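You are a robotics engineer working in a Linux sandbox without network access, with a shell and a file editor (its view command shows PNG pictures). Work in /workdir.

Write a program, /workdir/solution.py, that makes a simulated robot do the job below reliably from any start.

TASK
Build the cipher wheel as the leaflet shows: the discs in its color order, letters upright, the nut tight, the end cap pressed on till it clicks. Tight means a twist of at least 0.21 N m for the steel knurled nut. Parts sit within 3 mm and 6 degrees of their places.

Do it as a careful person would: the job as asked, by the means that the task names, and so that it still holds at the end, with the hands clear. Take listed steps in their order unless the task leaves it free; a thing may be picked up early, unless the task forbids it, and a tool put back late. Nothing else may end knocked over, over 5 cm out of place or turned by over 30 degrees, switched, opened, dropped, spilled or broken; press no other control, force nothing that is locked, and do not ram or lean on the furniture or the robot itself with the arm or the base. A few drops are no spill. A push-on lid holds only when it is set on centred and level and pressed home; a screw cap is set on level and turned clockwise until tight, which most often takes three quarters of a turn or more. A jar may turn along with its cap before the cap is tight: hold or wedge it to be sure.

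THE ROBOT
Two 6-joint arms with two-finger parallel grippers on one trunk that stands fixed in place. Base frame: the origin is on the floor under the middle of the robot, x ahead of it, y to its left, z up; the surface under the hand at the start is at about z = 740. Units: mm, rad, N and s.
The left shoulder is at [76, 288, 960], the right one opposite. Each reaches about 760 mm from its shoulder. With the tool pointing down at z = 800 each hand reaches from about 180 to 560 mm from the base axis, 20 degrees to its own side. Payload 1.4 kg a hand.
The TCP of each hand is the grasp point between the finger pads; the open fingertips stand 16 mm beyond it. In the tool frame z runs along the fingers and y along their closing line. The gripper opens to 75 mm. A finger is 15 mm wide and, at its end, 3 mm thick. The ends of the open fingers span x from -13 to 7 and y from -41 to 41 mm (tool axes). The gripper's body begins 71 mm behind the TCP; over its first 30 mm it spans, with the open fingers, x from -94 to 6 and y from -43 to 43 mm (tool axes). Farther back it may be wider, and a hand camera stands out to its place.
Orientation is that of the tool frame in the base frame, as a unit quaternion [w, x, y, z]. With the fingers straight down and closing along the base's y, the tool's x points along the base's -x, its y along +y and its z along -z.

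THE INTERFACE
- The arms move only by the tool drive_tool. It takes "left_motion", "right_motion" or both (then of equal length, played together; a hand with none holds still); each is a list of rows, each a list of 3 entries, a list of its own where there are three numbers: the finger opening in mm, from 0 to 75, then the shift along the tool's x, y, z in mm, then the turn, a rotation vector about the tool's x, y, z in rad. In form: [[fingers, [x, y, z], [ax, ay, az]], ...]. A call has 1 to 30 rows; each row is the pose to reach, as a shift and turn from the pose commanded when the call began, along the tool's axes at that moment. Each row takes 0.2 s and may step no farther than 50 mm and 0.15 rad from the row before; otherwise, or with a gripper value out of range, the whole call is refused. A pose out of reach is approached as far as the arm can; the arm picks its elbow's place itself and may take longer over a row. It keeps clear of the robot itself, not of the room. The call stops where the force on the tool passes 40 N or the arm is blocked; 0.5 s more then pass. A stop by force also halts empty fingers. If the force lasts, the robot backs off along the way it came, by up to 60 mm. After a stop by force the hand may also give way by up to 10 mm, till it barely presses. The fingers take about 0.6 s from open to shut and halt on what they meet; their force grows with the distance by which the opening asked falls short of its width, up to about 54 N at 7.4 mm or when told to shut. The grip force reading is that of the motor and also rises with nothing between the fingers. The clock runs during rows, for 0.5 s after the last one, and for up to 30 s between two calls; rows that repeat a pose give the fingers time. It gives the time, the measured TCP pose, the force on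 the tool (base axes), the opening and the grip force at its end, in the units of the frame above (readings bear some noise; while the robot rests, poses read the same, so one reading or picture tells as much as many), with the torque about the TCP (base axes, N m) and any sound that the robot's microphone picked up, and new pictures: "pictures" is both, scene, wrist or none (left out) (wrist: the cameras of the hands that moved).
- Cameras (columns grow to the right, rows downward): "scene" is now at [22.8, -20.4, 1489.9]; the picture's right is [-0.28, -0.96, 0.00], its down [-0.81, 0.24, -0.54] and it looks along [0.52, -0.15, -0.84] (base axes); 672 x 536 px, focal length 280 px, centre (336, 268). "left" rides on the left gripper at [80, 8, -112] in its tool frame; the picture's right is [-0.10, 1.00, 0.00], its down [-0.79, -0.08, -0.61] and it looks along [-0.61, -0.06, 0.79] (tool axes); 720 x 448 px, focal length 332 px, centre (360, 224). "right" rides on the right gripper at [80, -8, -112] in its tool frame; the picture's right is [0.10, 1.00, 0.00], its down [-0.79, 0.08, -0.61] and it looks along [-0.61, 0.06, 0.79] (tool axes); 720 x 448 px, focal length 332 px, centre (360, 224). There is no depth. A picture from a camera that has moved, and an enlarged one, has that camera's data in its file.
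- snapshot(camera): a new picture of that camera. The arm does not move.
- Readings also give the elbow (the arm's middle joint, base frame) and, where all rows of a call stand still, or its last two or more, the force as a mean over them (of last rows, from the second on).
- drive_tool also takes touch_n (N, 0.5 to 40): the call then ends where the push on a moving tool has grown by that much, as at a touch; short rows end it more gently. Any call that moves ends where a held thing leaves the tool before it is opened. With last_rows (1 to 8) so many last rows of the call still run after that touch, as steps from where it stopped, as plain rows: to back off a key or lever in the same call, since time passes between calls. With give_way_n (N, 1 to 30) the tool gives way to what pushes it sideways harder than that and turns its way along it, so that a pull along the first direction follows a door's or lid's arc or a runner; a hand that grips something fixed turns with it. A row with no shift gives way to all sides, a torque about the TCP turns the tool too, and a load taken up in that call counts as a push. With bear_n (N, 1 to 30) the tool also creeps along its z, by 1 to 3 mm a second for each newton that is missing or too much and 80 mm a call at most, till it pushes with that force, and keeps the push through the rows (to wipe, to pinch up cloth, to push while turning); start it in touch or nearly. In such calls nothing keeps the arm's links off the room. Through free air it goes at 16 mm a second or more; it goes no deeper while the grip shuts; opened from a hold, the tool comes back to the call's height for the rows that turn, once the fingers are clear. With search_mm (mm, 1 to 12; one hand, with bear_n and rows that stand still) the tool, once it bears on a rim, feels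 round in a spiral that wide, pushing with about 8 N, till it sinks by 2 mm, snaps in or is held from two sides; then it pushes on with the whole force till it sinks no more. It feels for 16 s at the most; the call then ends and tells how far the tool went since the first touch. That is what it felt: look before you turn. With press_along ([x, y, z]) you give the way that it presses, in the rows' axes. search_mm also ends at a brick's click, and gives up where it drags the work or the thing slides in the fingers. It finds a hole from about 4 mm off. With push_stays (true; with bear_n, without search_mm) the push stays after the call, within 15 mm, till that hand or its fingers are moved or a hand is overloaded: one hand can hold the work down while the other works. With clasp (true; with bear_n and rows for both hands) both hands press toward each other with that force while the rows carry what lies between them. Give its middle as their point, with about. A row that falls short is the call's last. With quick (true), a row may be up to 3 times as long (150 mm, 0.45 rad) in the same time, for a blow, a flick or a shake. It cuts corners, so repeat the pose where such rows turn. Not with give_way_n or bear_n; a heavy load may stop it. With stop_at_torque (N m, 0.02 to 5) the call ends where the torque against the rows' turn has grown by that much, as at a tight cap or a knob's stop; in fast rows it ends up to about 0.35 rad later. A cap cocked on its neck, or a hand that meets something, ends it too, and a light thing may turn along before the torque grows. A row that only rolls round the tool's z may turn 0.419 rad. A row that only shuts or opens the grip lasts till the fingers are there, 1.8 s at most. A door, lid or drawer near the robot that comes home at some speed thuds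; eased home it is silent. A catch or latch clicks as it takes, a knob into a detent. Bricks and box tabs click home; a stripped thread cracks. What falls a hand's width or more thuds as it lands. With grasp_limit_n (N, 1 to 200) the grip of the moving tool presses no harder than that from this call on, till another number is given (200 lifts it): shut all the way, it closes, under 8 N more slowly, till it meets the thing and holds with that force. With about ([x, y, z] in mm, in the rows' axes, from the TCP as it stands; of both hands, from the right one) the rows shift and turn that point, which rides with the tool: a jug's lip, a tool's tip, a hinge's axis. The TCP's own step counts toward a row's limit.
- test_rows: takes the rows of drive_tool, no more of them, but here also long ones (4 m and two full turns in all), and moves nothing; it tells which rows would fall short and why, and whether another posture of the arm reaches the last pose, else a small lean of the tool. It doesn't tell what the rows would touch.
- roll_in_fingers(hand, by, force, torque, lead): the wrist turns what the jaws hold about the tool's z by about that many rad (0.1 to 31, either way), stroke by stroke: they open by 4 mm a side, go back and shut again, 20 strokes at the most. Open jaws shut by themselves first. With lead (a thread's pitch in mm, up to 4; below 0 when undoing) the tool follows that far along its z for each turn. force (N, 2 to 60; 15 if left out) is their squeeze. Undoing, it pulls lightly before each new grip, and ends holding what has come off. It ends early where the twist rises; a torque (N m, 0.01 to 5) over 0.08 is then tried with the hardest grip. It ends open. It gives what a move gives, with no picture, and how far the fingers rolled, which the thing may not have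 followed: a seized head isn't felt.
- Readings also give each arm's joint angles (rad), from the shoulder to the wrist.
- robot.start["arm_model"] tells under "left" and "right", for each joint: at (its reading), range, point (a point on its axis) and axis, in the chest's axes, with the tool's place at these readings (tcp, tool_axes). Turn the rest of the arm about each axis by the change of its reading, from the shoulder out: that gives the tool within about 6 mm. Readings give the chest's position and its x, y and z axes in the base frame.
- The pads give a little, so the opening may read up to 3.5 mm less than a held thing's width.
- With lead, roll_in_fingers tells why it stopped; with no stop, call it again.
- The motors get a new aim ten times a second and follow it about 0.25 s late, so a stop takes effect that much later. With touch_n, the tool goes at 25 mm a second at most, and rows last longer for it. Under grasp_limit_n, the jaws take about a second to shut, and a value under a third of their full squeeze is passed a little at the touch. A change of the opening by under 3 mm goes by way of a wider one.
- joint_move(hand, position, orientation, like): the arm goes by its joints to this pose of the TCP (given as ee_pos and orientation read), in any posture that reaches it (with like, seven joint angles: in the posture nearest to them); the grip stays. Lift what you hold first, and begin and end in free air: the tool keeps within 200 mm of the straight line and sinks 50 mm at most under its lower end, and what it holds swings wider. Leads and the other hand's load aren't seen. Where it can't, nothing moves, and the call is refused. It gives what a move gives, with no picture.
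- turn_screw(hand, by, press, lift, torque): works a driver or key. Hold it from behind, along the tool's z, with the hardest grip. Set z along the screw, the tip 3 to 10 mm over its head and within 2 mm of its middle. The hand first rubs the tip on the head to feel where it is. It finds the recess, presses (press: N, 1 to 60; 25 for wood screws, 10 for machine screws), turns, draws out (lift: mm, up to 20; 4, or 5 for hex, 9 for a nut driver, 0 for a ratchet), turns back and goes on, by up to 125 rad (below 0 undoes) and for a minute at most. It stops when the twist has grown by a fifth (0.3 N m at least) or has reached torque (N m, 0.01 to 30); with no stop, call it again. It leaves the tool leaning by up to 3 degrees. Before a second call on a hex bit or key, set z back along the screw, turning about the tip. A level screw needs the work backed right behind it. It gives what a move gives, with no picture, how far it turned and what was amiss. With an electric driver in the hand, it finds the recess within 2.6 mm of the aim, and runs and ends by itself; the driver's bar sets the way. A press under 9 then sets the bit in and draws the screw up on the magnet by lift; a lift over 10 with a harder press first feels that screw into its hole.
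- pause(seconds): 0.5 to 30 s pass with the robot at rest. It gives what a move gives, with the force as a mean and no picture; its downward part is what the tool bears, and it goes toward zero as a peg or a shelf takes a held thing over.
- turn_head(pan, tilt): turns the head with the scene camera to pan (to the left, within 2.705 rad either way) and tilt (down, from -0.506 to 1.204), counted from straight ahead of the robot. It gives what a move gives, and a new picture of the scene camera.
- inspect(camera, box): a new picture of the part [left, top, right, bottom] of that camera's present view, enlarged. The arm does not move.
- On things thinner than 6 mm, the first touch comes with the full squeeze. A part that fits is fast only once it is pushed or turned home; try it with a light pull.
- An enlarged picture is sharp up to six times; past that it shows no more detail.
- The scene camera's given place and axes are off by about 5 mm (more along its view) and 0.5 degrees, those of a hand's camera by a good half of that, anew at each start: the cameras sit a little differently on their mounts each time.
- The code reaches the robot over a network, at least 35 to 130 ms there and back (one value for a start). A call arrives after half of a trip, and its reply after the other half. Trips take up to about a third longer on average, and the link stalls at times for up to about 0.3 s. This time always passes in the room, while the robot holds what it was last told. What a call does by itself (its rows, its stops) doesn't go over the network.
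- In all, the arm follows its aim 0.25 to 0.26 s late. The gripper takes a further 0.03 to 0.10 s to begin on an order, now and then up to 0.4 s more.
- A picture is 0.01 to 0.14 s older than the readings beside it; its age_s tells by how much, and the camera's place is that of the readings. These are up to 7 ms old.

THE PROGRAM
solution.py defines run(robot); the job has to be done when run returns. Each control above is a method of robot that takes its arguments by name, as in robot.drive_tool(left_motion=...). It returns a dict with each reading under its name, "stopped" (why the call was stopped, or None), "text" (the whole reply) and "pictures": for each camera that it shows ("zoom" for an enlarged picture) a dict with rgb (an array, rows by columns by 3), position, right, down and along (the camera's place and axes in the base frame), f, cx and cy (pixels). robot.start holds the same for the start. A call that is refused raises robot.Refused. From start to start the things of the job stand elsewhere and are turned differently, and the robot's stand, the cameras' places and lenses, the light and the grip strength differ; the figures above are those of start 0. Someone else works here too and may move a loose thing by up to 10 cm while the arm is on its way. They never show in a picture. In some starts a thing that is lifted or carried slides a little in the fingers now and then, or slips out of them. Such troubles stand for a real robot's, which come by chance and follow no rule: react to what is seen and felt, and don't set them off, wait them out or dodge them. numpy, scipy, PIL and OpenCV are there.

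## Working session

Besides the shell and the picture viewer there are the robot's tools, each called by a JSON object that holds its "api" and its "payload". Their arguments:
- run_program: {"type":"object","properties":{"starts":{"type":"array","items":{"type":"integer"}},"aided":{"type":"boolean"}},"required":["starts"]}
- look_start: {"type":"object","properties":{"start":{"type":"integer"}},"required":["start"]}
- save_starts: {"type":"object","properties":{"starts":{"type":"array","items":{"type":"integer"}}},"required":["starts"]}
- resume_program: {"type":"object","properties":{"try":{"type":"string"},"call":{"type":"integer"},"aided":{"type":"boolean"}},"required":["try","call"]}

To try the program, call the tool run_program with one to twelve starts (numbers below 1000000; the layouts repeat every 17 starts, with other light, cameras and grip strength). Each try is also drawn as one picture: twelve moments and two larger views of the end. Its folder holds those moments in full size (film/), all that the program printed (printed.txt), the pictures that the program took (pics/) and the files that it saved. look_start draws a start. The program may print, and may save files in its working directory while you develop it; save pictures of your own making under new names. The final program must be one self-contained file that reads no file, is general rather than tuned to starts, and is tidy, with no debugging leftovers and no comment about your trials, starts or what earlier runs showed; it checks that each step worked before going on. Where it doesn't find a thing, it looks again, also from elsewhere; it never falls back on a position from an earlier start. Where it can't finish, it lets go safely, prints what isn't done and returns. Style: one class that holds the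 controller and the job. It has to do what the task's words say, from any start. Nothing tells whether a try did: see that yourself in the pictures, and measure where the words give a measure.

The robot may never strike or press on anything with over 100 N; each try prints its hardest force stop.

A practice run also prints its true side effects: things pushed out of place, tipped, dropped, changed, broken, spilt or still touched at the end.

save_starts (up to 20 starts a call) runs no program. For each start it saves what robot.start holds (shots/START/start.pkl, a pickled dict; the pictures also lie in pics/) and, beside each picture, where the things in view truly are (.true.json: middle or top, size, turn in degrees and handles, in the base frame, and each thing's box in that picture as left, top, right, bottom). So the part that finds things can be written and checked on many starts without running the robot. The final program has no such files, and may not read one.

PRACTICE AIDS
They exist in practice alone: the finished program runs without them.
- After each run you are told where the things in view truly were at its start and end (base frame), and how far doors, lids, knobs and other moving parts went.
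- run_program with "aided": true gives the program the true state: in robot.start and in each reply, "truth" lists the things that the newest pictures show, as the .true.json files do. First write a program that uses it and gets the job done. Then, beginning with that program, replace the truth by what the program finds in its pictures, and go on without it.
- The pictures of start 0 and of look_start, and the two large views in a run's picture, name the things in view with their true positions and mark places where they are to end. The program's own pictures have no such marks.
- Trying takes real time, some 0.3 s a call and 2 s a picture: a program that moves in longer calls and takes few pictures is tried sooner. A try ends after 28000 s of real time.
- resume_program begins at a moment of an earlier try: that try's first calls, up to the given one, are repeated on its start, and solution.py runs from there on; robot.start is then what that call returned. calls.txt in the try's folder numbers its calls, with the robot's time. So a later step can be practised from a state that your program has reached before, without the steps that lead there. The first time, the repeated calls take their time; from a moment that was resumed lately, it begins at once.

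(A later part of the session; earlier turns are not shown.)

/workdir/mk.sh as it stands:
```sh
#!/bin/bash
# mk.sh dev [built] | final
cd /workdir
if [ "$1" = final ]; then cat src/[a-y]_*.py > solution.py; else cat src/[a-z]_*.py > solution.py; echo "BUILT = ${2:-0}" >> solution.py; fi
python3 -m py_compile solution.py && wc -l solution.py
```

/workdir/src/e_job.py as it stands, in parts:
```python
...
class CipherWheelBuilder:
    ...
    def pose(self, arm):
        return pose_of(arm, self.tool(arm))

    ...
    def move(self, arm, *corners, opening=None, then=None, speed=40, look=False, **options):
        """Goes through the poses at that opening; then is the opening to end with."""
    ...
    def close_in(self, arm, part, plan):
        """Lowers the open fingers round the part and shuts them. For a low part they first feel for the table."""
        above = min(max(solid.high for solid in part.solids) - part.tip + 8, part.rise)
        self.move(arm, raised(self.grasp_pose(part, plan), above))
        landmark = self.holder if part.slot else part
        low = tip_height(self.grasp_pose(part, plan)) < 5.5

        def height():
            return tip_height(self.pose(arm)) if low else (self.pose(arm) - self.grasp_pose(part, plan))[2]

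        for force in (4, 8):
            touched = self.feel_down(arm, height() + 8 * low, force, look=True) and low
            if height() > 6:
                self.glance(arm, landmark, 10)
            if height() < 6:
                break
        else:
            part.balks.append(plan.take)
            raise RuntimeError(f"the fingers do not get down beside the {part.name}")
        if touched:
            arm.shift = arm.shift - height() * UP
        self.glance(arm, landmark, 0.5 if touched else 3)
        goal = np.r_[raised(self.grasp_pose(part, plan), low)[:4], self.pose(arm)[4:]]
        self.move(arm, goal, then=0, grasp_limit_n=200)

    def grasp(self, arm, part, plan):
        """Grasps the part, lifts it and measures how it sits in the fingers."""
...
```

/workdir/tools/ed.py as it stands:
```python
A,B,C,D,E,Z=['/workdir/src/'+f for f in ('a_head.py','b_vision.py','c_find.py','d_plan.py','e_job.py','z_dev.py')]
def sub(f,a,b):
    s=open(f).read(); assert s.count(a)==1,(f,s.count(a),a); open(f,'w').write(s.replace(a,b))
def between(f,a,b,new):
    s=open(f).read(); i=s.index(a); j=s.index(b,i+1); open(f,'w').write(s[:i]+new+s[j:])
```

{"api": "run_program", "payload": {"starts": [3001,3003,3004,3006,3007,3008,3009,3010], "aided": true}}

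```text
start 3001: the program ran to its end; ended at 363 s after 106 calls; force stops 0; side effects: none; picture: runs/037_start3001/film.png
truly, at the start (base frame, mm): green iron foot middle [477.0, 2.0, 810.0], turned 7.0 degrees; blue cipher disc middle [272.0, -180.0, 746.0], turned -93.0 degrees; yellow cipher disc middle [518.0, 212.0, 746.0], turned 65.0 degrees; red cipher disc middle [301.0, 163.0, 746.0], turned -120.0 degrees; white cipher disc middle [344.0, -171.0, 746.0], turned -86.0 degrees; purple cipher disc middle [519.0, 104.0, 746.0], turned -124.0 degrees; orange cipher disc middle [337.0, -84.0, 746.0], turned -169.0 degrees; teal cipher disc middle [374.0, 249.0, 746.0], turned 89.0 degrees; brass post middle [427.0, -119.0, 799.0], turned 80.0 degrees; brass post middle [419.0, -166.0, 799.0], turned 80.0 degrees; maple bridge middle [434.0, 147.0, 745.0], turned -98.0 degrees; steel knurled nut middle [264.0, 266.0, 747.0], turned 167.0 degrees; white end cap middle [493.0, 325.0, 750.0], turned 76.0 degrees; post holder middle [423.0, -143.0, 748.0], turned -100.0 degrees; brass thumb nut middle [375.0, 344.0, 747.0], turned 90.0 degrees; brass thumb nut middle [355.0, 398.0, 747.0], turned 90.0 degrees
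truly, at the end (base frame, mm): green iron foot middle [412.0, -7.0, 810.0], turned 7.0 degrees; blue cipher disc middle [272.0, -180.0, 746.0], turned -93.0 degrees; yellow cipher disc middle [518.0, 212.0, 746.0], turned 65.0 degrees; red cipher disc middle [301.0, 163.0, 746.0], turned -120.0 degrees; white cipher disc middle [344.0, -171.0, 746.0], turned -86.0 degrees; purple cipher disc middle [519.0, 104.0, 746.0], turned -124.0 degrees; orange cipher disc middle [337.0, -84.0, 746.0], turned -169.0 degrees; teal cipher disc middle [374.0, 249.0, 746.0], turned 89.0 degrees; brass post middle [674.0, -28.0, 747.0], turned -8.0 degrees; brass post middle [419.0, -166.0, 799.0], turned 80.0 degrees; maple bridge middle [434.0, 147.0, 745.0], turned -98.0 degrees; steel knurled nut middle [264.0, 266.0, 747.0], turned 167.0 degrees; white end cap middle [493.0, 325.0, 750.0], turned 76.0 degrees; red stamp handle middle [310.0, 520.0, 768.0], turned -90.0 degrees; cipher leaflet middle [396.0, -439.0, 873.0], turned -90.0 degrees; brass thumb nut middle [355.0, 398.0, 747.0], turned 90.0 degrees
truly, parts that move: crayon case lid turns from 0 (shut) to 115 (open) degrees: -0 at the start, -0 to -0 on the way, -0 at the end; hole punch lever turns from 0 (shut) to 27 (open) degrees: -0 at the start, -0 to -0 on the way, -0 at the end
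Trying to put on the first post: the first post has slipped out of the fingers.
Trying to put on the first post: the first post is not to be seen.
Trying to put on the first post: the first post is not to be seen.
Trying to put on the first post: no hand brings the first post to the foot.
Trying to put on the first post: no hand brings the first post to the foot.
Trying to put on the first post: no hand brings the first post to the foot.
Trying to put on the first post: no hand brings the first post to the foot.
Not done: put on the first post; put on the second post; put on the bridge; put on the nut; tighten the nut; press on the end cap.

start 3003: the program ran to its end; ended at 389 s after 131 calls; force stops 0; side effects: none; picture: runs/037_start3003/film.png
truly, at the start (base frame, mm): green iron foot middle [391.0, -45.0, 810.0], turned -93.0 degrees; blue cipher disc middle [275.0, -270.0, 746.0], turned -146.0 degrees; yellow cipher disc middle [246.0, 156.0, 746.0], turned 6.0 degrees; red cipher disc middle [343.0, 103.0, 746.0], turned 110.0 degrees; white cipher disc middle [345.0, -164.0, 746.0], turned 97.0 degrees; purple cipher disc middle [365.0, 178.0, 746.0], turned -87.0 degrees; orange cipher disc middle [256.0, -170.0, 746.0], turned -168.0 degrees; teal cipher disc middle [455.0, 134.0, 746.0], turned 59.0 degrees; brass post middle [408.0, -199.0, 799.0], turned 88.0 degrees; brass post middle [407.0, -247.0, 799.0], turned 88.0 degrees; maple bridge middle [285.0, 0.0, 745.0], turned -87.0 degrees; steel knurled nut middle [228.0, 31.0, 747.0], turned 42.0 degrees; white end cap middle [422.0, -138.0, 750.0], turned -82.0 degrees; post holder middle [408.0, -223.0, 748.0], turned -92.0 degrees; brass thumb nut middle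 [325.0, 244.0, 747.0], turned 90.0 degrees; hole punch lever middle [552.0, -350.0, 795.0], turned to -0.0 degrees (shut 0.0, open 27.0)
truly, at the end (base frame, mm): green iron foot middle [391.0, -45.0, 810.0], turned -93.0 degrees; blue cipher disc middle [275.0, -270.0, 746.0], turned -146.0 degrees; yellow cipher disc middle [246.0, 156.0, 746.0], turned 6.0 degrees; red cipher disc middle [343.0, 103.0, 746.0], turned 110.0 degrees; white cipher disc middle [346.0, -164.0, 746.0], turned 97.0 degrees; purple cipher disc middle [365.0, 178.0, 746.0], turned -87.0 degrees; orange cipher disc middle [256.0, -170.0, 746.0], turned -168.0 degrees; teal cipher disc middle [455.0, 134.0, 746.0], turned 59.0 degrees; brass post middle [389.0, -85.0, 800.0], turned 130.0 degrees; brass post middle [392.0, -5.0, 800.0], turned -109.0 degrees; maple bridge middle [285.0, 0.0, 745.0], turned -87.0 degrees; steel knurled nut middle [228.0, 31.0, 747.0], turned 42.0 degrees; white end cap middle [422.0, -138.0, 750.0], turned -82.0 degrees; cipher leaflet middle [323.0, -538.0, 873.0], turned -89.0 degrees; red stamp handle middle [260.0, 420.0, 768.0], turned -90.0 degrees; letter block middle [275.0, 550.0, 756.0], turned -90.0 degrees
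truly, parts that move: hole punch lever turns from 0 (shut) to 27 (open) degrees: -0 at the start, -0 to -0 on the way, -0 at the end; crayon case lid turns from 0 (shut) to 115 (open) degrees: -0 at the start, -0 to -0 on the way, -0 at the end
Trying to put on the first post: the first post has slipped out of the fingers.
Trying to put on the first post: the right arm does not get where it is sent.
Trying to put on the second post: the second post has slipped out of the fingers.
Trying to put on the second post: the fingers do not get down beside the second post.
The cipher wheel is built.

start 3004: the program ran to its end; ended at 223 s after 95 calls; force stops 0; side effects: none; picture: runs/037_start3004/film.png
truly, at the start (base frame, mm): green iron foot middle [414.0, 14.0, 810.0], turned -16.0 degrees; blue cipher disc middle [257.0, -117.0, 746.0], turned 67.0 degrees; yellow cipher disc middle [377.0, 323.0, 746.0], turned -19.0 degrees; red cipher disc middle [215.0, 298.0, 746.0], turned -163.0 degrees; white cipher disc middle [188.0, 73.0, 746.0], turned 162.0 degrees; purple cipher disc middle [408.0, 128.0, 746.0], turned -118.0 degrees; orange cipher disc middle [284.0, 131.0, 746.0], turned 18.0 degrees; teal cipher disc middle [288.0, 236.0, 746.0], turned 99.0 degrees; brass post middle [398.0, -118.0, 799.0], turned 80.0 degrees; brass post middle [390.0, -165.0, 799.0], turned 80.0 degrees; maple bridge middle [294.0, 2.0, 745.0], turned 102.0 degrees; steel knurled nut middle [217.0, 137.0, 747.0], turned 92.0 degrees; white end cap middle [224.0, 232.0, 750.0], turned -16.0 degrees; brass thumb nut middle [275.0, 344.0, 747.0], turned 90.0 degrees; letter block middle [330.0, 390.0, 756.0], turned -87.0 degrees; post holder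 middle [394.0, -141.0, 748.0], turned -100.0 degrees
truly, at the end (base frame, mm): green iron foot middle [414.0, 14.0, 810.0], turned -16.0 degrees; blue cipher disc middle [257.0, -117.0, 746.0], turned 67.0 degrees; yellow cipher disc middle [377.0, 323.0, 746.0], turned -19.0 degrees; red cipher disc middle [215.0, 298.0, 746.0], turned -163.0 degrees; white cipher disc middle [188.0, 73.0, 746.0], turned 162.0 degrees; purple cipher disc middle [408.0, 128.0, 746.0], turned -118.0 degrees; orange cipher disc middle [284.0, 131.0, 746.0], turned 18.0 degrees; teal cipher disc middle [288.0, 236.0, 746.0], turned 99.0 degrees; brass post middle [453.0, 3.0, 800.0], turned -34.0 degrees; brass post middle [376.0, 25.0, 800.0], turned 132.0 degrees; maple bridge middle [294.0, 2.0, 745.0], turned 102.0 degrees; steel knurled nut middle [217.0, 137.0, 747.0], turned 92.0 degrees; white end cap middle [224.0, 232.0, 750.0], turned -16.0 degrees; red stamp handle middle [210.0, 520.0, 768.0], turned -90.0 degrees; cipher leaflet middle [341.0, -421.0, 873.0], turned -88.0 degrees; brass thumb nut middle [255.0, 398.0, 747.0], turned 90.0 degrees
truly, parts that move: crayon case lid turns from 0 (shut) to 115 (open) degrees: -0 at the start, -0 to -0 on the way, -0 at the end; hole punch lever turns from 0 (shut) to 27 (open) degrees: -0 at the start, -0 to -0 on the way, -0 at the end
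Trying to put on the first post: the first post has slipped out of the fingers.
The cipher wheel is built.

start 3006: the program ran to its end; ended at 203 s after 79 calls; force stops 0; side effects: none; picture: runs/037_start3006/film.png
truly, at the start (base frame, mm): green iron foot middle [615.0, -14.0, 810.0], turned -20.0 degrees; blue cipher disc middle [452.0, -265.0, 746.0], turned 60.0 degrees; yellow cipher disc middle [557.0, 143.0, 746.0], turned -105.0 degrees; red cipher disc middle [398.0, 165.0, 746.0], turned -170.0 degrees; white cipher disc middle [547.0, -123.0, 746.0], turned 149.0 degrees; purple cipher disc middle [458.0, 83.0, 746.0], turned -85.0 degrees; orange cipher disc middle [459.0, -184.0, 746.0], turned -89.0 degrees; teal cipher disc middle [500.0, 14.0, 746.0], turned 2.0 degrees; brass post middle [582.0, -223.0, 799.0], turned 76.0 degrees; brass post middle [571.0, -270.0, 799.0], turned 76.0 degrees; maple bridge middle [375.0, 2.0, 745.0], turned -107.0 degrees; steel knurled nut middle [604.0, 211.0, 747.0], turned 60.0 degrees; white end cap middle [435.0, -126.0, 750.0], turned 11.0 degrees; red stamp handle middle [410.0, 420.0, 768.0], turned -90.0 degrees; letter block middle [425.0, 550.0, 756.0], turned -90.0 degrees; letter frame middle [474.0, 420.0, 765.0], turned -90.0 degrees
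truly, at the end (base frame, mm): green iron foot middle [437.0, -87.0, 810.0], turned -20.0 degrees; blue cipher disc middle [452.0, -265.0, 746.0], turned 60.0 degrees; yellow cipher disc middle [557.0, 143.0, 746.0], turned -105.0 degrees; red cipher disc middle [398.0, 165.0, 746.0], turned -170.0 degrees; white cipher disc middle [547.0, -123.0, 746.0], turned 149.0 degrees; purple cipher disc middle [458.0, 83.0, 746.0], turned -85.0 degrees; orange cipher disc middle [459.0, -184.0, 746.0], turned -89.0 degrees; teal cipher disc middle [500.0, 14.0, 746.0], turned 2.0 degrees; brass post middle [474.0, -101.0, 800.0], turned 143.0 degrees; brass post middle [399.0, -73.0, 800.0], turned 83.0 degrees; maple bridge middle [375.0, 2.0, 745.0], turned -107.0 degrees; steel knurled nut middle [604.0, 211.0, 747.0], turned 60.0 degrees; white end cap middle [396.0, -160.0, 750.0], turned -16.0 degrees; red stamp handle middle [410.0, 420.0, 768.0], turned -90.0 degrees; letter block middle [425.0, 550.0, 756.0], turned -90.0 degrees; letter frame middle [474.0, 420.0, 765.0], turned -90.0 degrees
truly, parts that move: crayon case lid turns from 0 (shut) to 115 (open) degrees: -0 at the start, -0 to -0 on the way, -0 at the end; hole punch lever turns from 0 (shut) to 27 (open) degrees: -0 at the start, -0 to -0 on the way, -0 at the end
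Trying to put on the first post: the first post has slipped out of the fingers.
The cipher wheel is built.

start 3007: the program ran to its end; ended at 340 s after 118 calls; force stops 0; side effects: none; picture: runs/037_start3007/film.png
truly, at the start (base frame, mm): green iron foot middle [437.0, -24.0, 810.0], turned -46.0 degrees; blue cipher disc middle [262.0, -223.0, 746.0], turned 83.0 degrees; yellow cipher disc middle [460.0, 268.0, 746.0], turned -20.0 degrees; red cipher disc middle [331.0, 107.0, 746.0], turned -175.0 degrees; white cipher disc middle [351.0, -176.0, 746.0], turned -115.0 degrees; purple cipher disc middle [409.0, 110.0, 746.0], turned -63.0 degrees; orange cipher disc middle [267.0, -117.0, 746.0], turned -44.0 degrees; teal cipher disc middle [381.0, 231.0, 746.0], turned 58.0 degrees; brass post middle [438.0, -166.0, 799.0], turned 110.0 degrees; brass post middle [454.0, -211.0, 799.0], turned 110.0 degrees; maple bridge middle [244.0, -1.0, 745.0], turned -116.0 degrees; steel knurled nut middle [269.0, 112.0, 747.0], turned -174.0 degrees; white end cap middle [311.0, 222.0, 750.0], turned 4.0 degrees; post holder middle [446.0, -189.0, 748.0], turned -70.0 degrees; brass thumb nut middle [325.0, 294.0, 747.0], turned 90.0 degrees; hole punch lever middle [552.0, -300.0, 795.0], turned to -0.0 degrees (shut 0.0, open 27.0)
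truly, at the end (base frame, mm): green iron foot middle [437.0, -24.0, 810.0], turned -46.0 degrees; blue cipher disc middle [262.0, -223.0, 746.0], turned 83.0 degrees; yellow cipher disc middle [460.0, 268.0, 746.0], turned -20.0 degrees; red cipher disc middle [331.0, 107.0, 746.0], turned -175.0 degrees; white cipher disc middle [351.0, -176.0, 746.0], turned -115.0 degrees; purple cipher disc middle [409.0, 110.0, 746.0], turned -63.0 degrees; orange cipher disc middle [267.0, -117.0, 746.0], turned -44.0 degrees; teal cipher disc middle [381.0, 231.0, 746.0], turned 58.0 degrees; brass post middle [465.0, -53.0, 800.0], turned -167.0 degrees; brass post middle [409.0, 5.0, 800.0], turned 63.0 degrees; maple bridge middle [244.0, -1.0, 745.0], turned -116.0 degrees; steel knurled nut middle [269.0, 112.0, 747.0], turned -174.0 degrees; white end cap middle [311.0, 222.0, 750.0], turned 4.0 degrees; cipher leaflet middle [320.0, -490.0, 873.0], turned -89.0 degrees; red stamp handle middle [260.0, 470.0, 768.0], turned -90.0 degrees; brass thumb nut middle [305.0, 348.0, 747.0], turned 90.0 degrees
truly, parts that move: hole punch lever turns from 0 (shut) to 27 (open) degrees: -0 at the start, -0 to -0 on the way, -0 at the end; crayon case lid turns from 0 (shut) to 115 (open) degrees: -0 at the start, -0 to -0 on the way, -0 at the end
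Trying to put on the first post: the first post has slipped out of the fingers.
Trying to put on the first post: the fingers do not get down beside the first post.
Trying to put on the first post: the fingers do not get down beside the first post.
Trying to put on the first post: the first post is not where it was seen.
The cipher wheel is built.

start 3008: the program ran to its end; ended at 174 s after 68 calls; force stops 0; side effects: none; picture: runs/037_start3008/film.png
truly, at the start (base frame, mm): green iron foot middle [458.0, 3.0, 810.0], turned -99.0 degrees; blue cipher disc middle [308.0, -211.0, 746.0], turned 83.0 degrees; yellow cipher disc middle [510.0, 229.0, 746.0], turned 62.0 degrees; red cipher disc middle [390.0, 202.0, 746.0], turned 152.0 degrees; white cipher disc middle [400.0, -166.0, 746.0], turned -22.0 degrees; purple cipher disc middle [481.0, 139.0, 746.0], turned -74.0 degrees; orange cipher disc middle [319.0, -130.0, 746.0], turned -25.0 degrees; teal cipher disc middle [289.0, 221.0, 746.0], turned 36.0 degrees; brass post middle [477.0, -179.0, 799.0], turned 96.0 degrees; brass post middle [483.0, -226.0, 799.0], turned 96.0 degrees; maple bridge middle [343.0, -10.0, 745.0], turned -64.0 degrees; steel knurled nut middle [345.0, 113.0, 747.0], turned 0.0 degrees; white end cap middle [267.0, 110.0, 750.0], turned -40.0 degrees; post holder middle [480.0, -202.0, 748.0], turned -84.0 degrees; brass thumb nut middle [375.0, 294.0, 747.0], turned 90.0 degrees; hole punch lever middle [602.0, -300.0, 795.0], turned to -0.0 degrees (shut 0.0, open 27.0)
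truly, at the end (base frame, mm): green iron foot middle [458.0, 3.0, 810.0], turned -99.0 degrees; blue cipher disc middle [308.0, -211.0, 746.0], turned 83.0 degrees; yellow cipher disc middle [510.0, 229.0, 746.0], turned 62.0 degrees; red cipher disc middle [390.0, 202.0, 746.0], turned 152.0 degrees; white cipher disc middle [400.0, -166.0, 746.0], turned -22.0 degrees; purple cipher disc middle [481.0, 139.0, 746.0], turned -74.0 degrees; orange cipher disc middle [319.0, -130.0, 746.0], turned -25.0 degrees; teal cipher disc middle [289.0, 221.0, 746.0], turned 36.0 degrees; brass post middle [464.0, 42.0, 800.0], turned 150.0 degrees; brass post middle [452.0, -37.0, 800.0], turned -66.0 degrees; maple bridge middle [343.0, -10.0, 745.0], turned -64.0 degrees; steel knurled nut middle [345.0, 113.0, 747.0], turned 0.0 degrees; white end cap middle [267.0, 110.0, 750.0], turned -40.0 degrees; red stamp handle middle [310.0, 470.0, 768.0], turned -90.0 degrees; cipher leaflet middle [396.0, -487.0, 873.0], turned -91.0 degrees; brass thumb nut middle [355.0, 348.0, 747.0], turned 90.0 degrees
truly, parts that move: hole punch lever turns from 0 (shut) to 27 (open) degrees: -0 at the start, -0 to -0 on the way, -0 at the end; crayon case lid turns from 0 (shut) to 115 (open) degrees: -0 at the start, -0 to -0 on the way, -0 at the end
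Trying to put on the second post: the second post has slipped out of the fingers.
The cipher wheel is built.

start 3009: the program ran to its end; ended at 248 s after 98 calls; force stops 0; side effects: none; picture: runs/037_start3009/film.png
truly, at the start (base frame, mm): green iron foot middle [563.0, -112.0, 810.0], turned -43.0 degrees; blue cipher disc middle [343.0, -312.0, 746.0], turned 98.0 degrees; yellow cipher disc middle [562.0, 109.0, 746.0], turned 169.0 degrees; red cipher disc middle [423.0, -37.0, 746.0], turned -57.0 degrees; white cipher disc middle [427.0, -308.0, 746.0], turned -28.0 degrees; purple cipher disc middle [533.0, 25.0, 746.0], turned -126.0 degrees; orange cipher disc middle [421.0, -176.0, 746.0], turned -170.0 degrees; teal cipher disc middle [483.0, 120.0, 746.0], turned -17.0 degrees; brass post middle [508.0, -255.0, 799.0], turned 97.0 degrees; brass post middle [514.0, -303.0, 799.0], turned 97.0 degrees; maple bridge middle [341.0, -152.0, 745.0], turned -104.0 degrees; steel knurled nut middle [349.0, 27.0, 747.0], turned 113.0 degrees; white end cap middle [378.0, 93.0, 750.0], turned 123.0 degrees; red stamp handle middle [360.0, 370.0, 768.0], turned -90.0 degrees; letter block middle [375.0, 500.0, 756.0], turned -90.0 degrees; letter frame middle [424.0, 370.0, 765.0], turned -90.0 degrees
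truly, at the end (base frame, mm): green iron foot middle [376.0, 100.0, 810.0], turned -43.0 degrees; blue cipher disc middle [343.0, -312.0, 746.0], turned 98.0 degrees; yellow cipher disc middle [562.0, 109.0, 746.0], turned 169.0 degrees; red cipher disc middle [423.0, -37.0, 746.0], turned -57.0 degrees; white cipher disc middle [427.0, -308.0, 746.0], turned -28.0 degrees; purple cipher disc middle [533.0, 25.0, 746.0], turned -126.0 degrees; orange cipher disc middle [427.0, -177.0, 746.0], turned -168.0 degrees; teal cipher disc middle [483.0, 120.0, 746.0], turned -17.0 degrees; brass post middle [405.0, 73.0, 800.0], turned 147.0 degrees; brass post middle [346.0, 128.0, 800.0], turned 133.0 degrees; maple bridge middle [341.0, -152.0, 745.0], turned -104.0 degrees; steel knurled nut middle [349.0, 27.0, 747.0], turned 113.0 degrees; white end cap middle [398.0, 196.0, 748.0], turned 95.0 degrees; red stamp handle middle [360.0, 370.0, 768.0], turned -90.0 degrees; letter block middle [375.0, 500.0, 756.0], turned -90.0 degrees; cipher leaflet middle [459.0, -576.0, 873.0], turned -91.0 degrees
truly, parts that move: crayon case lid turns from 0 (shut) to 115 (open) degrees: -0 at the start, -0 to -0 on the way, -0 at the end; hole punch lever turns from 0 (shut) to 27 (open) degrees: -0 at the start, -0 to -0 on the way, -0 at the end
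Trying to set the foot within reach: the end cap has slipped out of the fingers.
Trying to put on the first post: the first post has slipped out of the fingers.
The cipher wheel is built.

start 3010: the program ran to its end; ended at 310 s after 114 calls; force stops 0; side effects: none; picture: runs/037_start3010/film.png
truly, at the start (base frame, mm): green iron foot middle [358.0, 106.0, 810.0], turned -91.0 degrees; blue cipher disc middle [258.0, -102.0, 746.0], turned 61.0 degrees; yellow cipher disc middle [456.0, 332.0, 746.0], turned -151.0 degrees; red cipher disc middle [231.0, 96.0, 746.0], turned -101.0 degrees; white cipher disc middle [342.0, -38.0, 746.0], turned -135.0 degrees; purple cipher disc middle [444.0, 182.0, 746.0], turned 80.0 degrees; orange cipher disc middle [257.0, -7.0, 746.0], turned -60.0 degrees; teal cipher disc middle [348.0, 241.0, 746.0], turned 52.0 degrees; brass post middle [419.0, -33.0, 799.0], turned 83.0 degrees; brass post middle [413.0, -80.0, 799.0], turned 83.0 degrees; maple bridge middle [233.0, 199.0, 745.0], turned -72.0 degrees; steel knurled nut middle [257.0, 300.0, 747.0], turned -38.0 degrees; white end cap middle [242.0, 408.0, 750.0], turned 128.0 degrees; post holder middle [416.0, -57.0, 748.0], turned -97.0 degrees; brass thumb nut middle [325.0, 394.0, 747.0], turned 90.0 degrees; letter block middle [380.0, 440.0, 756.0], turned -87.0 degrees
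truly, at the end (base frame, mm): green iron foot middle [358.0, 106.0, 810.0], turned -91.0 degrees; blue cipher disc middle [258.0, -102.0, 746.0], turned 61.0 degrees; yellow cipher disc middle [456.0, 332.0, 746.0], turned -151.0 degrees; red cipher disc middle [226.0, 97.0, 746.0], turned -102.0 degrees; white cipher disc middle [327.0, -43.0, 746.0], turned -140.0 degrees; purple cipher disc middle [444.0, 182.0, 746.0], turned 80.0 degrees; orange cipher disc middle [252.0, -9.0, 746.0], turned -60.0 degrees; teal cipher disc middle [348.0, 241.0, 746.0], turned 52.0 degrees; brass post middle [358.0, 146.0, 800.0], turned 42.0 degrees; brass post middle [271.0, 38.0, 747.0], turned -155.0 degrees; maple bridge middle [233.0, 199.0, 745.0], turned -72.0 degrees; steel knurled nut middle [257.0, 300.0, 747.0], turned -38.0 degrees; white end cap middle [242.0, 408.0, 750.0], turned 128.0 degrees; cipher leaflet middle [359.0, -385.0, 873.0], turned -93.0 degrees; brass thumb nut middle [305.0, 448.0, 747.0], turned 90.0 degrees; brass thumb nut middle [325.0, 394.0, 747.0], turned 90.0 degrees
truly, parts that move: hole punch lever turns from 0 (shut) to 27 (open) degrees: -0 at the start, -0 to -0 on the way, -0 at the end
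Trying to put on the second post: the second post has slipped out of the fingers.
Trying to put on the second post: the second post has slipped out of the fingers.
Trying to put on the second post: the fingers do not get down beside the second post.
Trying to put on the second post: the fingers do not get down beside the second post.
Trying to put on the second post: the fingers do not get down beside the second post.
Trying to put on the second post: the fingers do not get down beside the second post.
Trying to put on the second post: the fingers do not get down beside the second post.
Not done: put on the second post; put on the bridge; put on the nut; tighten the nut; press on the end cap.
```

```bash
cd /workdir; grep -n "EXP drop" runs/037_start3010/log.txt; awk '/EXP drop/{on=1} on' runs/037_start3010/log.txt | grep -v "search_table\|showing\|require\|has_landed\|survey\|plan \|fetch\|== add" | sed -e 's/  */ /g; s/ M \[[^]]*\]//; s/(\[358.0, 146.0, 800.0\][^)]*)//' | cut -c1-190 | head -110
```

```text
126: 31  82.2 EXP drop second post 2 15
 31 82.2 EXP drop second post 2 15
 32 86.6 drive r 15 [365.6 53.3 876.5] gap 0.0 F [0.4, -0.3, 0.3] 
 32 86.6 !! peek the second post has slipped out of the fingers
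 32 86.6 == back_off
 33 87.7 drive r 1 [365.6 53.2 876.1] gap 8.0 F [-0.3, 0.5, 0.1] 
 34 88.9 drive r 3 [365.5 53.3 900.1] gap 8.0 F [-1.3, -2.3, -0.7] 
 35 93.5 drive r 18 [ 205.8 -378. 983.5] gap 8.0 F [0.5, 0.4, 1.6] 
 36 95.1 drive r 5 [ 158.4 -439.3 950.1] gap 8.0 F [-0.4, -0.2, -0.2] 
 39 96.2 - confirm_seated second post
 39 96.2 - look_at
 40 104.8 drive l 13 [286.4 115.2 977.2] gap 75.1 F [-0.6, 0.3, -0.6] 
 40 104.8 locate_foot m 0.39 e 0.46 q 0.58 d [-2.7 -3.8 0.4] yaw 0.0 lean [0.5 0.3] 0.9s
 40 104.8 - look_at
 41 107.4 drive l 5 [293.6 139.8 978.5] gap 75.1 F [0.1, 0.2, 0.2] 
 41 107.4 locate_foot m 0.43 e 0.47 q 0.55 d [ 2.4 1.8 -1.9] yaw -0.2 lean [-0.2 0.2] 1.0s
 42 112.1 drive l 12 [337.6 0.9 800.8] gap 30.5 F [-0.9, 1.2, 0.5] 
 42 112.1 locate_fallen_post m 0.59 from [350.3 -34. 746.7] to [356. -48.7 746.1] axis [-31.5 94.8 -5.2] true [, ([358.0, -33.0, 747.0], 90, -161.0)] 4.1s
 42 112.1 locate brass m 0.52 q 0.69 d [-3.7 11.8 7.7] yaw -0.4 lean [-17.7 54.5] 0.0s
 42 112.1 - grasp left second post
 43 117.2 drive l 1 [338.6 -1.5 795.6] gap 30.5 F [-0.5, -0.2, 0.8] 
 44 119.5 drive l 8 {'touch_n': 4} [339.4 -2. 763.3] gap 30.5 F [-0.2, -0.3, 0.7] TOUCH row 8 
 44 119.5 locate brass m 0.52 q 0.66 d [-1.8 2. 0.4] yaw -0.5 lean [-17.2 54.6] 0.1s
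 45 120.9 drive l 2 [338.1 0.5 765.6] gap 12.8 F [1.3, -1.2, 0.3] 
 46 122.2 drive l 4 [335.9 1.8 792.1] gap 12.8 F [1.1, 0.6, -2.0] 
 46 122.2 - right_post left
 46 122.2 - swivel left
 47 126.2 drive l 18 [298.7 31.8 937.1] gap 0.2 F [0.4, -0.7, 0.5] stopped in row 10 (left hand): the held thing left the tool; the commanded pose is now the measured one 
 47 126.2 !! swivel the second post has slipped out of the fingers
 47 126.2 == back_off
 48 127.3 drive l 1 [298.5 31.9 936.8] gap 7.9 F [-0.3, 0.1, -0.3] 
 49 128.5 drive l 3 [299.3 31. 961.1] gap 7.9 F [0.4, -0.4, 0.6] 
 50 132.4 drive l 15 [156.6 439. 952.5] gap 7.9 F [0.4, 0.4, 1.0] 
 54 143.6 drive r 18 [ 254.5 -169.1 947.9] gap 30.0 F [-0.1, -1.9, -0.7] 
 55 146.9 drive r 14 [294.5 -4.3 800.2] gap 30.0 F [0.2, -0.9, 0.6] 
 55 146.9 locate_fallen_post m 0.46 from [266.2 39.9 746.7] to [260.2 55. 746.7] axis [ 41.6 -89.9 13.9] true [, ([271.0, 38.0, 747.0], 90, -155.0)] 4.1s
 55 146.9 locate brass m 0.36 q 0.32 d [-0.5 -1.7 -3.9] yaw 2.3 lean [ 26.1 -51. ] 0.1s
 56 152.8 drive r 4 [290.1 11.6 797.2] gap 30.0 F [-1.2, 0.3, 0.7] 
 56 152.8 locate_fallen_post m 0.56 from [261.6 54.2 746.8] to [266.8 41.9 754.8] axis [ 41.8 -90.9 1.2] true [, ([271.0, 38.0, 747.0], 90, -155.0)] 4.2s
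 56 152.8 locate brass m 0.55 q 0.80 d [-0.2 0.4 -0.6] yaw -0.0 lean [ 23.9 -52.1] 0.1s
 56 152.8 - grasp right second post
 57 157.9 drive r 1 [294.2 -0.7 791.5] gap 30.0 F [0.3, 0.0, -0.3] 
 58 159.8 drive r 8 {'touch_n': 4} [295.2 0.2 771.1] gap 30.0 F [0.4, -0.2, 2.1] TOUCH row 6 
 58 159.8 locate brass m 0.59 q 0.86 d [ 0.7 -0.4 0.5] yaw 0.1 lean [ 23.9 -52.1] 0.1s
 59 160.9 drive r 4 {'touch_n': 8} [295.2 0.1 771.1] gap 30.0 F [1.0, 1.1, 1.3] TOUCH row 2 
 59 160.9 locate brass m 0.58 q 0.84 d [ 0. -0.3 0.2] yaw 0.0 lean [ 24. -52.] 0.1s
 59 160.9 !! grasp the fingers do not get down beside the second post
 59 160.9 == back_off
 60 161.8 drive r 1 [296.6 1. 770.8] gap 38.2 F [0.6, 2.7, 1.5] 
 61 163.0 drive r 3 [295.2 -1.2 794.1] gap 37.9 F [0.1, -0.1, -0.7] 
 62 167.8 drive r 18 [ 241.6 -254.9 980.6] gap 37.9 F [0.6, -0.2, 0.3] 
 63 171.3 drive r 15 [ 156.8 -437.6 952.8] gap 37.9 F [0.4, -0.7, 0.3] 
 67 183.1 drive r 18 [ 271.8 -212.6 937. ] gap 30.0 F [-1.5, -1.7, -1.3] 
 68 186.4 drive r 14 [296.1 -1.5 808.4] gap 30.0 F [0.2, 0.1, 0.8] 
 68 186.4 locate_fallen_post m 0.43 from [267.4 41.6 747.5] to [266. 42.3 746.5] axis [ 42.1 -90.7 1.8] true [, ([271.0, 38.0, 747.0], 90, -155.0)] 4.1s
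 68 186.4 locate brass m 0.44 q 0.82 d [-0.6 1.2 -1.7] yaw -0.0 lean [ 24.1 -52. ] 0.1s
 68 186.4 - grasp right second post
 69 191.6 drive r 2 [292.6 -1. 789.5] gap 30.0 F [0.0, -0.4, 1.1] 
 70 193.3 drive r 8 {'touch_n': 4} [293.1 -0.6 770.9] gap 29.8 F [1.2, 0.1, 0.9] TOUCH row 6 
 70 193.3 locate brass m 0.61 q 0.85 d [ 1. -1.2 1.6] yaw -0.2 lean [ 23.9 -52.1] 0.1s
 71 194.6 drive r 4 {'touch_n': 8} [293.5 -1.5 770.7] gap 29.8 F [0.4, 1.9, 3.3] TOUCH row 3 
 71 194.6 locate brass m 0.59 q 0.86 d [ 0.7 -0.9 -0. ] yaw -0.1 lean [ 23.8 -52.1] 0.1s
 71 194.6 !! grasp the fingers do not get down beside the second post
 71 194.6 == back_off
 72 195.5 drive r 1 [294.4 -0.2 771. ] gap 38.0 F [0.5, 0.3, 1.7] 
 73 196.7 drive r 3 [292.7 -2. 793.7] gap 38.0 F [0.2, -0.2, 0.1] 
 74 202.4 drive r 18 [ 298.7 -225.4 975. ] gap 38.0 F [0.5, -0.3, 0.6] 
 75 205.5 drive r 12 [ 157. -435.7 951. ] gap 38.0 F [-1.8, 0.4, -0.8] 
 79 217.1 drive r 18 [ 298.5 -122.3 969.1] gap 29.6 F [-1.7, -1.6, -1.5] 
 80 220.4 drive r 14 [294.8 -4.7 806.9] gap 29.6 F [-0.4, 0.0, 0.5] 
 80 220.4 locate_fallen_post m 0.47 from [266.8 41.3 747.3] to [267. 41.3 745.6] axis [ 41.4 -91. 0.7] true [, ([271.0, 38.0, 747.0], 90, -155.0)] 4.4s
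 80 220.4 locate brass m 0.47 q 0.80 d [-0.4 0.8 -0.9] yaw -0.0 lean [ 23.7 -52.2] 0.1s
 80 220.4 - grasp right second post
 81 225.9 drive r 2 [295.7 -3.5 789.5] gap 29.6 F [-0.5, 0.0, 0.3] 
 82 227.7 drive r 8 {'touch_n': 4} [295.3 -2.8 770. ] gap 29.6 F [0.0, -0.4, 2.3] TOUCH row 6 
 82 227.7 locate brass m 0.69 q 0.80 d [-0.3 -0.6 1.1] yaw 0.2 lean [ 23.9 -52.1] 0.1s
 83 228.9 drive r 4 {'touch_n': 8} [295.1 -2.9 769.7] gap 29.6 F [0.1, 0.7, 3.7] TOUCH row 3 
 83 228.9 locate brass m 0.68 q 0.82 d [-0.2 -0.1 -0.3] yaw 0.0 lean [ 23.9 -52.1] 0.1s
 83 228.9 !! grasp the fingers do not get down beside the second post
 83 228.9 == back_off
 84 230.6 drive r 1 [296.2 -2.1 770.2] gap 38.1 F [0.4, -0.6, 0.7] 
 85 231.8 drive r 3 [294.6 -2.9 792.7] gap 38.1 F [0.7, -0.7, -0.9] 
 86 236.5 drive r 18 [ 257.3 -283.5 965.4] gap 38.1 F [1.3, 1.3, -0.2] 
 87 239.9 drive r 14 [ 156.6 -441.1 948. ] gap 38.1 F [0.2, -0.5, 0.8] 
 91 251.3 drive r 18 [ 311.4 -116.2 954.5] gap 30.2 F [-0.5, -0.8, 0.1] 
 92 254.5 drive r 13 [297.2 0.5 804.8] gap 30.2 F [-1.3, -0.9, 0.5] 
 92 254.5 locate_fallen_post m 0.52 from [266.3 41.4 747.2] to [264.9 44.3 745. ] axis [ 41.9 -90.8 -0.3] true [, ([271.0, 38.0, 747.0], 90, -155.0)] 4.2s
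 92 254.5 locate brass m 0.49 q 0.81 d [ 0.4 -0.7 1. ] yaw 0.0 lean [ 24. -52.] 0.0s
 92 254.5 - grasp right second post
 93 259.6 drive r 1 [292.2 -1.1 791.2] gap 30.2 F [-0.5, -0.2, -0.2] 
 94 261.5 drive r 9 {'touch_n': 4} [292.2 -1.6 770.3] gap 29.6 F [1.0, -0.6, 2.6] TOUCH row 7 
 94 261.5 locate brass m 0.69 q 0.85 d [ 0.6 -1.4 1.3] yaw -0.1 lean [ 24. -52.] 0.1s
 95 262.7 drive r 4 {'touch_n': 8} [292.3 -1.9 770.2] gap 29.6 F [1.5, 1.7, 2.2] TOUCH row 3 
 95 262.7 locate brass m 0.69 q 0.86 d [ 0.4 -0.4 -0.1] yaw -0.1 lean [ 23.9 -52.1] 0.1s
 95 262.7 !! grasp the fingers do not get down beside the second post
 95 262.7 == back_off
 96 263.6 drive r 1 [293.3 -0.9 770.8] gap 38.2 F [-0.9, 0.5, 1.0] 
 97 264.7 drive r 3 [292.7 -2.9 792.8] gap 38.2 F [0.1, -0.2, -0.8] 
 98 270.4 drive r 18 [ 302.5 -326. 1021.6] gap 38.2 F [-0.2, 0.5, -0.9] 
 99 273.3 drive r 12 [ 157.4 -438.8 950.6] gap 38.2 F [0.6, -1.1, -0.2] 
103 284.8 drive r 18 [301.5 -96.1 976.8] gap 29.8 F [-1.5, -0.9, -1.0] 
104 288.0 drive r 13 [296.4 -1.7 808.1] gap 29.8 F [0.2, 0.6, 0.6] 
104 288.0 locate_fallen_post m 0.41 from [266.2 41.7 747.4] to [265.4 42.5 746.5] axis [ 42.1 -90.7 1.4] true [, ([271.0, 38.0, 747.0], 90, -155.0)] 4.0s
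104 288.0 locate brass m 0.41 q 0.81 d [-0.4 1. -1.2] yaw -0.1 lean [ 24.1 -52. ] 0.0s
104 288.0 - grasp right second post
105 293.1 drive r 2 [292.7 -0.4 790.2] gap 29.8 F [1.6, -0.9, 0.0] 
106 294.8 drive r 8 {'touch_n': 4} [291.7 -0.3 770.7] gap 29.8 F [-0.1, 0.4, 1.9] TOUCH row 6 
106 294.8 locate brass m 0.70 q 0.87 d [ 0.6 -1. 1.7] yaw -0.1 lean [ 24. -52.] 0.1s
107 296.1 drive r 4 {'touch_n': 8} [292.1 -0.6 770.4] gap 29.8 F [0.0, 0.3, 4.5] TOUCH row 3 
107 296.1 locate brass m 0.70 q 0.87 d [ 0.5 -0.5 -0.3] yaw 0.0 lean [ 24. -52.] 0.1s
107 296.1 !! grasp the fingers do not get down beside the second post
```

```bash
cd /workdir && python3 - <<'EOF'
exec(open('tools/ed.py').read())
sub(E,'''self.pose(arm)[4:]]
        self.move(arm, goal, then=0''','''self.pose(arm)[4:]]
        if touched and part in self.posts:
            goal[2] = self.pose(arm)[2]
        self.move(arm, goal, then=0''')
EOF
./mk.sh final && python3 tools/lint.py; grep -n "!! " -B12 runs/037_start3003/log.txt | grep -v "search_table\|showing\|require\|has_landed\|survey\|fetch\|== add" | sed -e 's/  */ /g; s/ M \[[^]]*\]//' | cut -c1-200 | sed -n 12,30p; grep -n "!! " -B8 runs/037_start3009/log.txt | sed -e 's/  */ /g; s/ M \[[^]]*\]//' | cut -c1-200 | head -9
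```

```text
1987 solution.py
unused const []
undefined set()
no attr set()
95- 21 63.0 drive r 20 [395.8 -16.8 872.8] gap 0.3 F [-1.1, -1.3, 0.6] 
96: 21 63.0 !! peek the first post has slipped out of the fingers
--
181- 42 132.8 locate brass m 0.72 q 0.84 d [-0.5 2.5 1.4] yaw 0.1 lean [-11. 56.2] 0.1s
182- 42 132.8 - grasp right first post
183- 43 137.0 drive r 1 [ 494.8 -139.8 793. ] gap 30.1 F [-2.0, -0.7, -1.0] 
184- 44 139.3 drive r 8 {'touch_n': 4} [ 495.5 -141.5 760.8] gap 30.1 F [-0.5, 0.5, 0.0] TOUCH row 8 
185- 44 139.3 locate brass m 0.61 q 0.80 d [1.4 1.7 0.6] yaw 0.0 lean [-11. 56.2] 0.1s
186- 45 140.6 drive r 2 [ 495.8 -137.6 763. ] gap 12.8 F [-1.0, -1.1, -0.2] 
187- 46 142.0 drive r 4 [ 494.9 -136.9 787.8] gap 12.8 F [0.3, 0.2, -1.1] 
188- 46 142.0 - right_post right
189- 46 142.0 - swivel right
190- 47 150.3 drive r 18 [ 451.3 -178.5 847.3] gap 12.8 F [-2.0, -1.8, -1.9] 
191- 48 151.7 drive r 18 [ 436.9 -170.5 839.4] gap 12.8 F [0.9, 0.8, -1.2] ['right hand out of reach, approached as far as the arm can: row 4 (row 4: joint 4 at its end (1 is at the shoulder); short b
192- 49 153.1 drive r 4 [ 403.5 -104.6 812.6] gap 12.8 F [2.6, -0.9, 4.1] 
193: 49 153.1 !! swivel the right arm does not get where it is sent
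--
264- 71 221.3 locate grey m 0.61 q 0.75 d [-8.7 5.8 -3.8] yaw -0.1 lean [ 0.5 -1.3] 0.2s
265- 71 221.3 - grasp right second post
72- 15 40.1 drive l 8 {'touch_n': 4} [375.6 98.8 757.1] gap 39.7 F [0.8, 0.8, 2.1] TOUCH row 8 
73- 15 40.1 locate white m 0.76 q 0.84 d [ 1.2 -1.3 0.2] yaw -0.0 lean [ 0. -0.1] 0.0s
74- 16 41.4 drive l 2 [376. 95.7 760.7] gap 14.8 F [0.1, 0.5, -0.9] 
75- 17 42.7 drive l 4 [374.5 95.3 788.1] gap 14.7 F [0.5, 0.5, -1.2] 
76- 17 42.7 fit_held m 0.61 q 0.71 d [-0.5 -0.1 0.1] rot [-0.1 -0.4 -0. ] 0.1s
77- 17 42.7 - put_down left
78- 17 42.7 put yaw (-26, 0.0)
79- 18 44.4 drive l 5 [331.4 217. 791.4] gap 0.0 F [1.7, -0.5, -0.9] 
80: 18 44.4 !! put_down the end cap has slipped out of the fingers
```

```bash
cd /workdir && sed -n '190,196p' runs/037_start3003/log.txt | sed -e 's/  */ /g' | cut -c1-1500; sed -n 1,60p src/z_dev.py | cut -c1-200; grep -h "does not get where" -B3 runs/*/log.txt | sed -e 's/  */ /g; s/ M \[[^]]*\]//' | cut -c1-130
```

```text
 47 150.3 drive r 18 [ 451.3 -178.5 847.3] gap 12.8 F [-2.0, -1.8, -1.9] M [-0.04, 0.04, -0.03] 
 48 151.7 drive r 18 [ 436.9 -170.5 839.4] gap 12.8 F [0.9, 0.8, -1.2] M [-0.03, 0.03, 0.0] ['right hand out of reach, approached as far as the arm can: row 4 (row 4: joint 4 at its end (1 is at the shoulder); short by 4.0 mm and 0.122 rad)']
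 49 153.1 drive r 4 [ 403.5 -104.6 812.6] gap 12.8 F [2.6, -0.9, 4.1] M [0.08, -0.22, -0.14] 
 49 153.1 !! swivel the right arm does not get where it is sent
 49 153.1 == back_off
 50 154.2 drive r 3 [ 396. -101.7 834.4] gap 12.8 F [-1.4, -1.8, -1.7] M [-0.06, 0.02, 0.05] 
 50 154.2 == survey


# ================================================================ development logging
import pickle, time, traceback, copy, os
np.set_printoptions(precision=1, suppress=True, linewidth=200)
DEV = SimpleNamespace(n=0, t=0.0, truth=[], b=None, pics={}, cpu=time.process_time())
def log(*a):
    with open('log.txt', 'a') as f: print('%3d %5.1f' % (DEV.n, DEV.t), *a, file=f)
def dump(name, obj):
    with open(name, 'ab') as f: pickle.dump(obj, f)
class Proxy:
    def __init__(s, robot): s.r = robot; s.start = robot.start; s.Refused = robot.Refused; s.keep('start', {}, robot.start)
    def keep(s, name, kw, r):
        DEV.t = r.get('t', DEV.t)
        if r.get('truth'): DEV.truth = r['truth']
        dump('log.pkl', (DEV.n, name, {k: v for k, v in r.items() if k != 'pictures'}, kw))
        if name == 'drive_tool':
            h = 'left' if 'left_motion' in kw else 'right'
            extra = [l for l in r['text'].split('\n') if not l.startswith(('t:', 'left_', 'right_', 'chest', 'head pan', 'stops so far', 'stopped', 'truth')) and 'joints allow' not in l]
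            st = r['stopped']
            if st and 'changed by as much' in st: st = 'TOUCH ' + st[11:17]
            opts = {k: v for k, v in kw.items() if k in ('touch_n', 'search_mm', 'stop_at_torque')}
            log('     drive', h[0], len(kw[h + '_motion']), opts or '', np.array(r[h + '_ee_pos']), 'gap', r[h + '_finger_gap'], 'F', r[h + '_force'], 'M', r[h + '_moment'], st or '', [e[:200] for e i
    def __getattr__(s, name):
        def call(**kw):
            r = getattr(s.r, name)(**kw); DEV.n += 1; s.keep(name, kw, r); return r
        return call
def pack(view):
    key = hash(view.rgb[::16, ::16].tobytes())
    if key not in DEV.pics:
        DEV.pics[key] = 'v%03d_%d.png' % (DEV.n, len(DEV.pics)); os.makedirs('views', exist_ok=True)
        cv2.imwrite('views/' + DEV.pics[key], np.uint8(view.rgb[..., ::-1] * 255 + .5), [cv2.IMWRITE_PNG_COMPRESSION, 1])
    return dict(file=DEV.pics[key], origin=view.origin.copy(), axes=view.axes.copy(), focal=view.focal, centre=view.centre, clear=np.packbits(view.clear), screens=[[plain(list(a)), b] for a, b in view
def plain(x):
    if isinstance(x, Solid): return ('Solid', tuple(x))
    if isinstance(x, (list, tuple)): return [plain(v) for v in x]
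    return copy.deepcopy(x)
def spy(name, describe):
    inner = globals()[name]
    def outer(view, *a, **k):
        a += tuple(k.values()); t = time.process_time(); r = inner(view, *a)
        if name == 'showing' and a[0] is POST: return r
        dump('views.pkl', (DEV.n, name, pack(view), [plain(v) for v in a if not isinstance(v, np.ndarray) or v.size < 50], plain(r), DEV.truth))
        log('   ', name, describe(r, *a), '%.1fs' % (time.process_time() - t))
        return r
    globals()[name] = outer
def deg(v): return np.degrees(v)
for nm in ('locate_foot',): spy(nm, lambda r, s, g, *a: 'm %.2f e %.2f q %.2f d %s yaw %.1f lean %s' % (r.match, r.edges, r.quality, r.origin - g.origin, deg(wrapped(yaw_of(r) - yaw_of(g))), deg(r.axe
spy('locate_fallen_post', lambda r, g, *a: 'm %.2f from %s to %s axis %s true %s' % (r.match, to_world(g, POST_MIDDLE), to_world(r, POST_MIDDLE), r.axes[:, 2] * 100, truth_of('brass post')))
spy('locate', lambda r, s, g, *a: '%s m %.2f q %.2f d %s yaw %.1f lean %s' % (s[0].colour, r.match, r.quality, r.origin - g.origin, deg(wrapped(yaw_of(r) - yaw_of(g))), deg(r.axes[:2, 2])))
spy('fit_held', lambda r, t, s, g, d: '%s m %.2f q %.2f d %s rot %s' % ('SLID' if r.slid else '', r.match, r.quality, (r.origin - g.origin) @ t.axes, deg(Rotation.from_matrix(r.axes @ g.axes.T).as_rot
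spy('fit_held_post', lambda r, t, s, g, d: '%s q %.2f d %s rot %s' % ('SLID' if r.slid else '', r.quality, (r.origin - g.origin) @ t.axes, deg(Rotation.from_matrix(r.axes @ g.axes.T).as_rotvec() @ t.a
spy('fit_fingertips', lambda r, t, g: 'q %.2f %s' % (r.quality, to_local(t, r.origin)))
spy('showing', lambda r, *a: '%.2f' % r)
spy('search_table', lambda r, s, *a: s[0].colour + ' ' + ' '.join('%.2f@%d,%d' % (p.match, *p.origin[:2]) for p in sorted(r, key=lambda p: -p.match)[:2]))
def true_of(name, near):
    key = {'nut': 'knurled', 'first post': 'brass post', 'second post': 'brass post'}.get(name, name.replace(' disc', ' cipher'))
    c = [t for t in DEV.truth if key in t['name']]
    return min(c, key=lambda t: np.linalg.norm(np.subtract(t['centre'], near))) if c else None
def trace(name, after=None):
 1 268.9 drive l 18 [224.8 298.7 950.8] gap 74.9 F [-0.7, -0.5, 0.0] 
 2 271.5 drive l 10 [156.6 437.1 951.6] gap 74.9 F [-0.6, -0.3, 0.1] 
 3 272.8 drive r 18 [ 101.1 -31. 1002.9] gap 75.1 F [-0.5, 0.9, -0.2] ["right hand out of reach, approached as far as the arm can:
 3 272.8 !! survey the right arm does not get where it is sent
 3 272.8 == survey
 4 273.5 drive r 18 [ 101.1 -31. 1002.9] gap 75.1 F [0.5, 0.2, 1.1] ["right hand out of reach, approached as far as the arm can: r
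 4 273.5 !! survey the right arm does not get where it is sent
 4 273.5 == survey
 5 274.3 drive r 18 [ 101.2 -31. 1002.9] gap 75.1 F [-0.6, -0.4, -0.4] ["right hand out of reach, approached as far as the arm can
 5 274.3 !! survey the right arm does not get where it is sent
 5 274.3 == survey
 6 275.0 drive r 18 [ 101.2 -31. 1002.9] gap 75.1 F [-0.6, -0.7, 0.4] ["right hand out of reach, approached as far as the arm can:
 6 275.0 !! survey the right arm does not get where it is sent
--
 22 64.7 drive l 3 [409.9 9.9 897.5] gap 5.3 F [-1.8, 1.1, -13.3] 
 22 64.7 == survey
 23 68.7 drive l 15 [180.7 434.1 940.9] gap 5.4 F [3.8, -2.9, -12.5] 
 23 68.7 !! survey the left arm does not get where it is sent
--
 28 81.0 locate green m 0.61 q 0.68 d [ 0.1 -0.1 0. ] yaw -0.1 lean [0. 0.1] 0.3s
 29 82.8 drive r 2 [607.4 -14.6 839.8] gap 7.5 F [1.2, 0.5, 0.2] 
 30 84.5 drive r 5 [586.9 -25.2 856.5] gap 7.5 F [5.0, 1.3, -12.5] 
 30 84.5 !! grasp the right arm does not get where it is sent
--
 43 120.8 locate green m 0.61 q 0.70 d [-0.8 0.9 0.2] yaw 0.1 lean [-0.1 0. ] 0.3s
 44 122.7 drive r 2 [606.4 -15.6 842.5] gap 7.6 F [0.5, 0.6, 1.1] 
 45 124.3 drive r 5 [583.6 -26.7 857.5] gap 7.9 F [-1.2, -0.5, -12.4] 
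 45 124.3 !! grasp the right arm does not get where it is sent
--
 58 159.0 locate green m 0.62 q 0.69 d [-1.4 0.9 -0.6] yaw -0.0 lean [0.1 0.1] 0.3s
 59 160.8 drive r 2 [602.3 -13.9 841.7] gap 7.6 F [-0.1, 0.6, 1.4] 
 60 162.4 drive r 5 [581.7 -24.5 859.4] gap 8.0 F [-1.6, -0.2, -11.8] 
 60 162.4 !! grasp the right arm does not get where it is sent
--
 73 198.1 locate green m 0.62 q 0.70 d [-0.5 0.4 0.3] yaw -0.0 lean [-0.1 -0. ] 0.3s
 74 199.9 drive r 2 [599.3 -15.7 842.2] gap 7.6 F [-0.8, 0.9, 0.3] 
 75 201.5 drive r 5 [578.8 -27.3 858.8] gap 7.6 F [0.9, 0.0, -12.3] 
 75 201.5 !! grasp the right arm does not get where it is sent
--
128 355.9 drive r 3 [448.7 38.3 882.4] gap 13.0 F [2.3, -1.8, -0.3] 
128 355.9 == survey
129 384.0 drive r 18 [ 227.9 -282. 1032.8] gap 13.0 F [0.4, -0.1, -1.5] ['right hand out of reach, approached as far as the arm ca
129 384.0 !! survey the right arm does not get where it is sent
--
148 504.8 == survey
149 529.5 drive r 18 [ 246.5 -162.4 984.6] gap 13.0 F [-0.8, 0.7, -1.4] 
150 532.9 drive r 14 [ 177.2 -444.3 927.6] gap 13.0 F [-1.0, 0.5, -2.4] 
150 532.9 !! survey the right arm does not get where it is sent
--
 38 96.5 plan right cost 141.7 tilt 30 take yaw 7
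 38 96.5 plan left cost 24.6 tilt 30 take yaw 7
 39 101.4 drive l 15 [452.3 17.6 821.2] gap 31.1 F [-3.4, 11.5, 29.0] 
 39 101.4 !! fetch the left arm does not get where it is sent
--
 41 103.4 drive l 3 [450.2 4.1 824.9] gap 39.5 F [1.4, 4.4, 5.0] 
 41 103.4 == survey
 42 108.4 drive l 18 [161.4 412.6 903.8] gap 39.0 F [3.3, 2.3, 5.3] 
 42 108.4 !! survey the left arm does not get where it is sent
--
 47 150.3 drive r 18 [ 451.3 -178.5 847.3] gap 12.8 F [-2.0, -1.8, -1.9] 
 48 151.7 drive r 18 [ 436.9 -170.5 839.4] gap 12.8 F [0.9, 0.8, -1.2] ['right hand out of reach, approached as far as the arm can
 49 153.1 drive r 4 [ 403.5 -104.6 812.6] gap 12.8 F [2.6, -0.9, 4.1] 
 49 153.1 !! swivel the right arm does not get where it is sent
```

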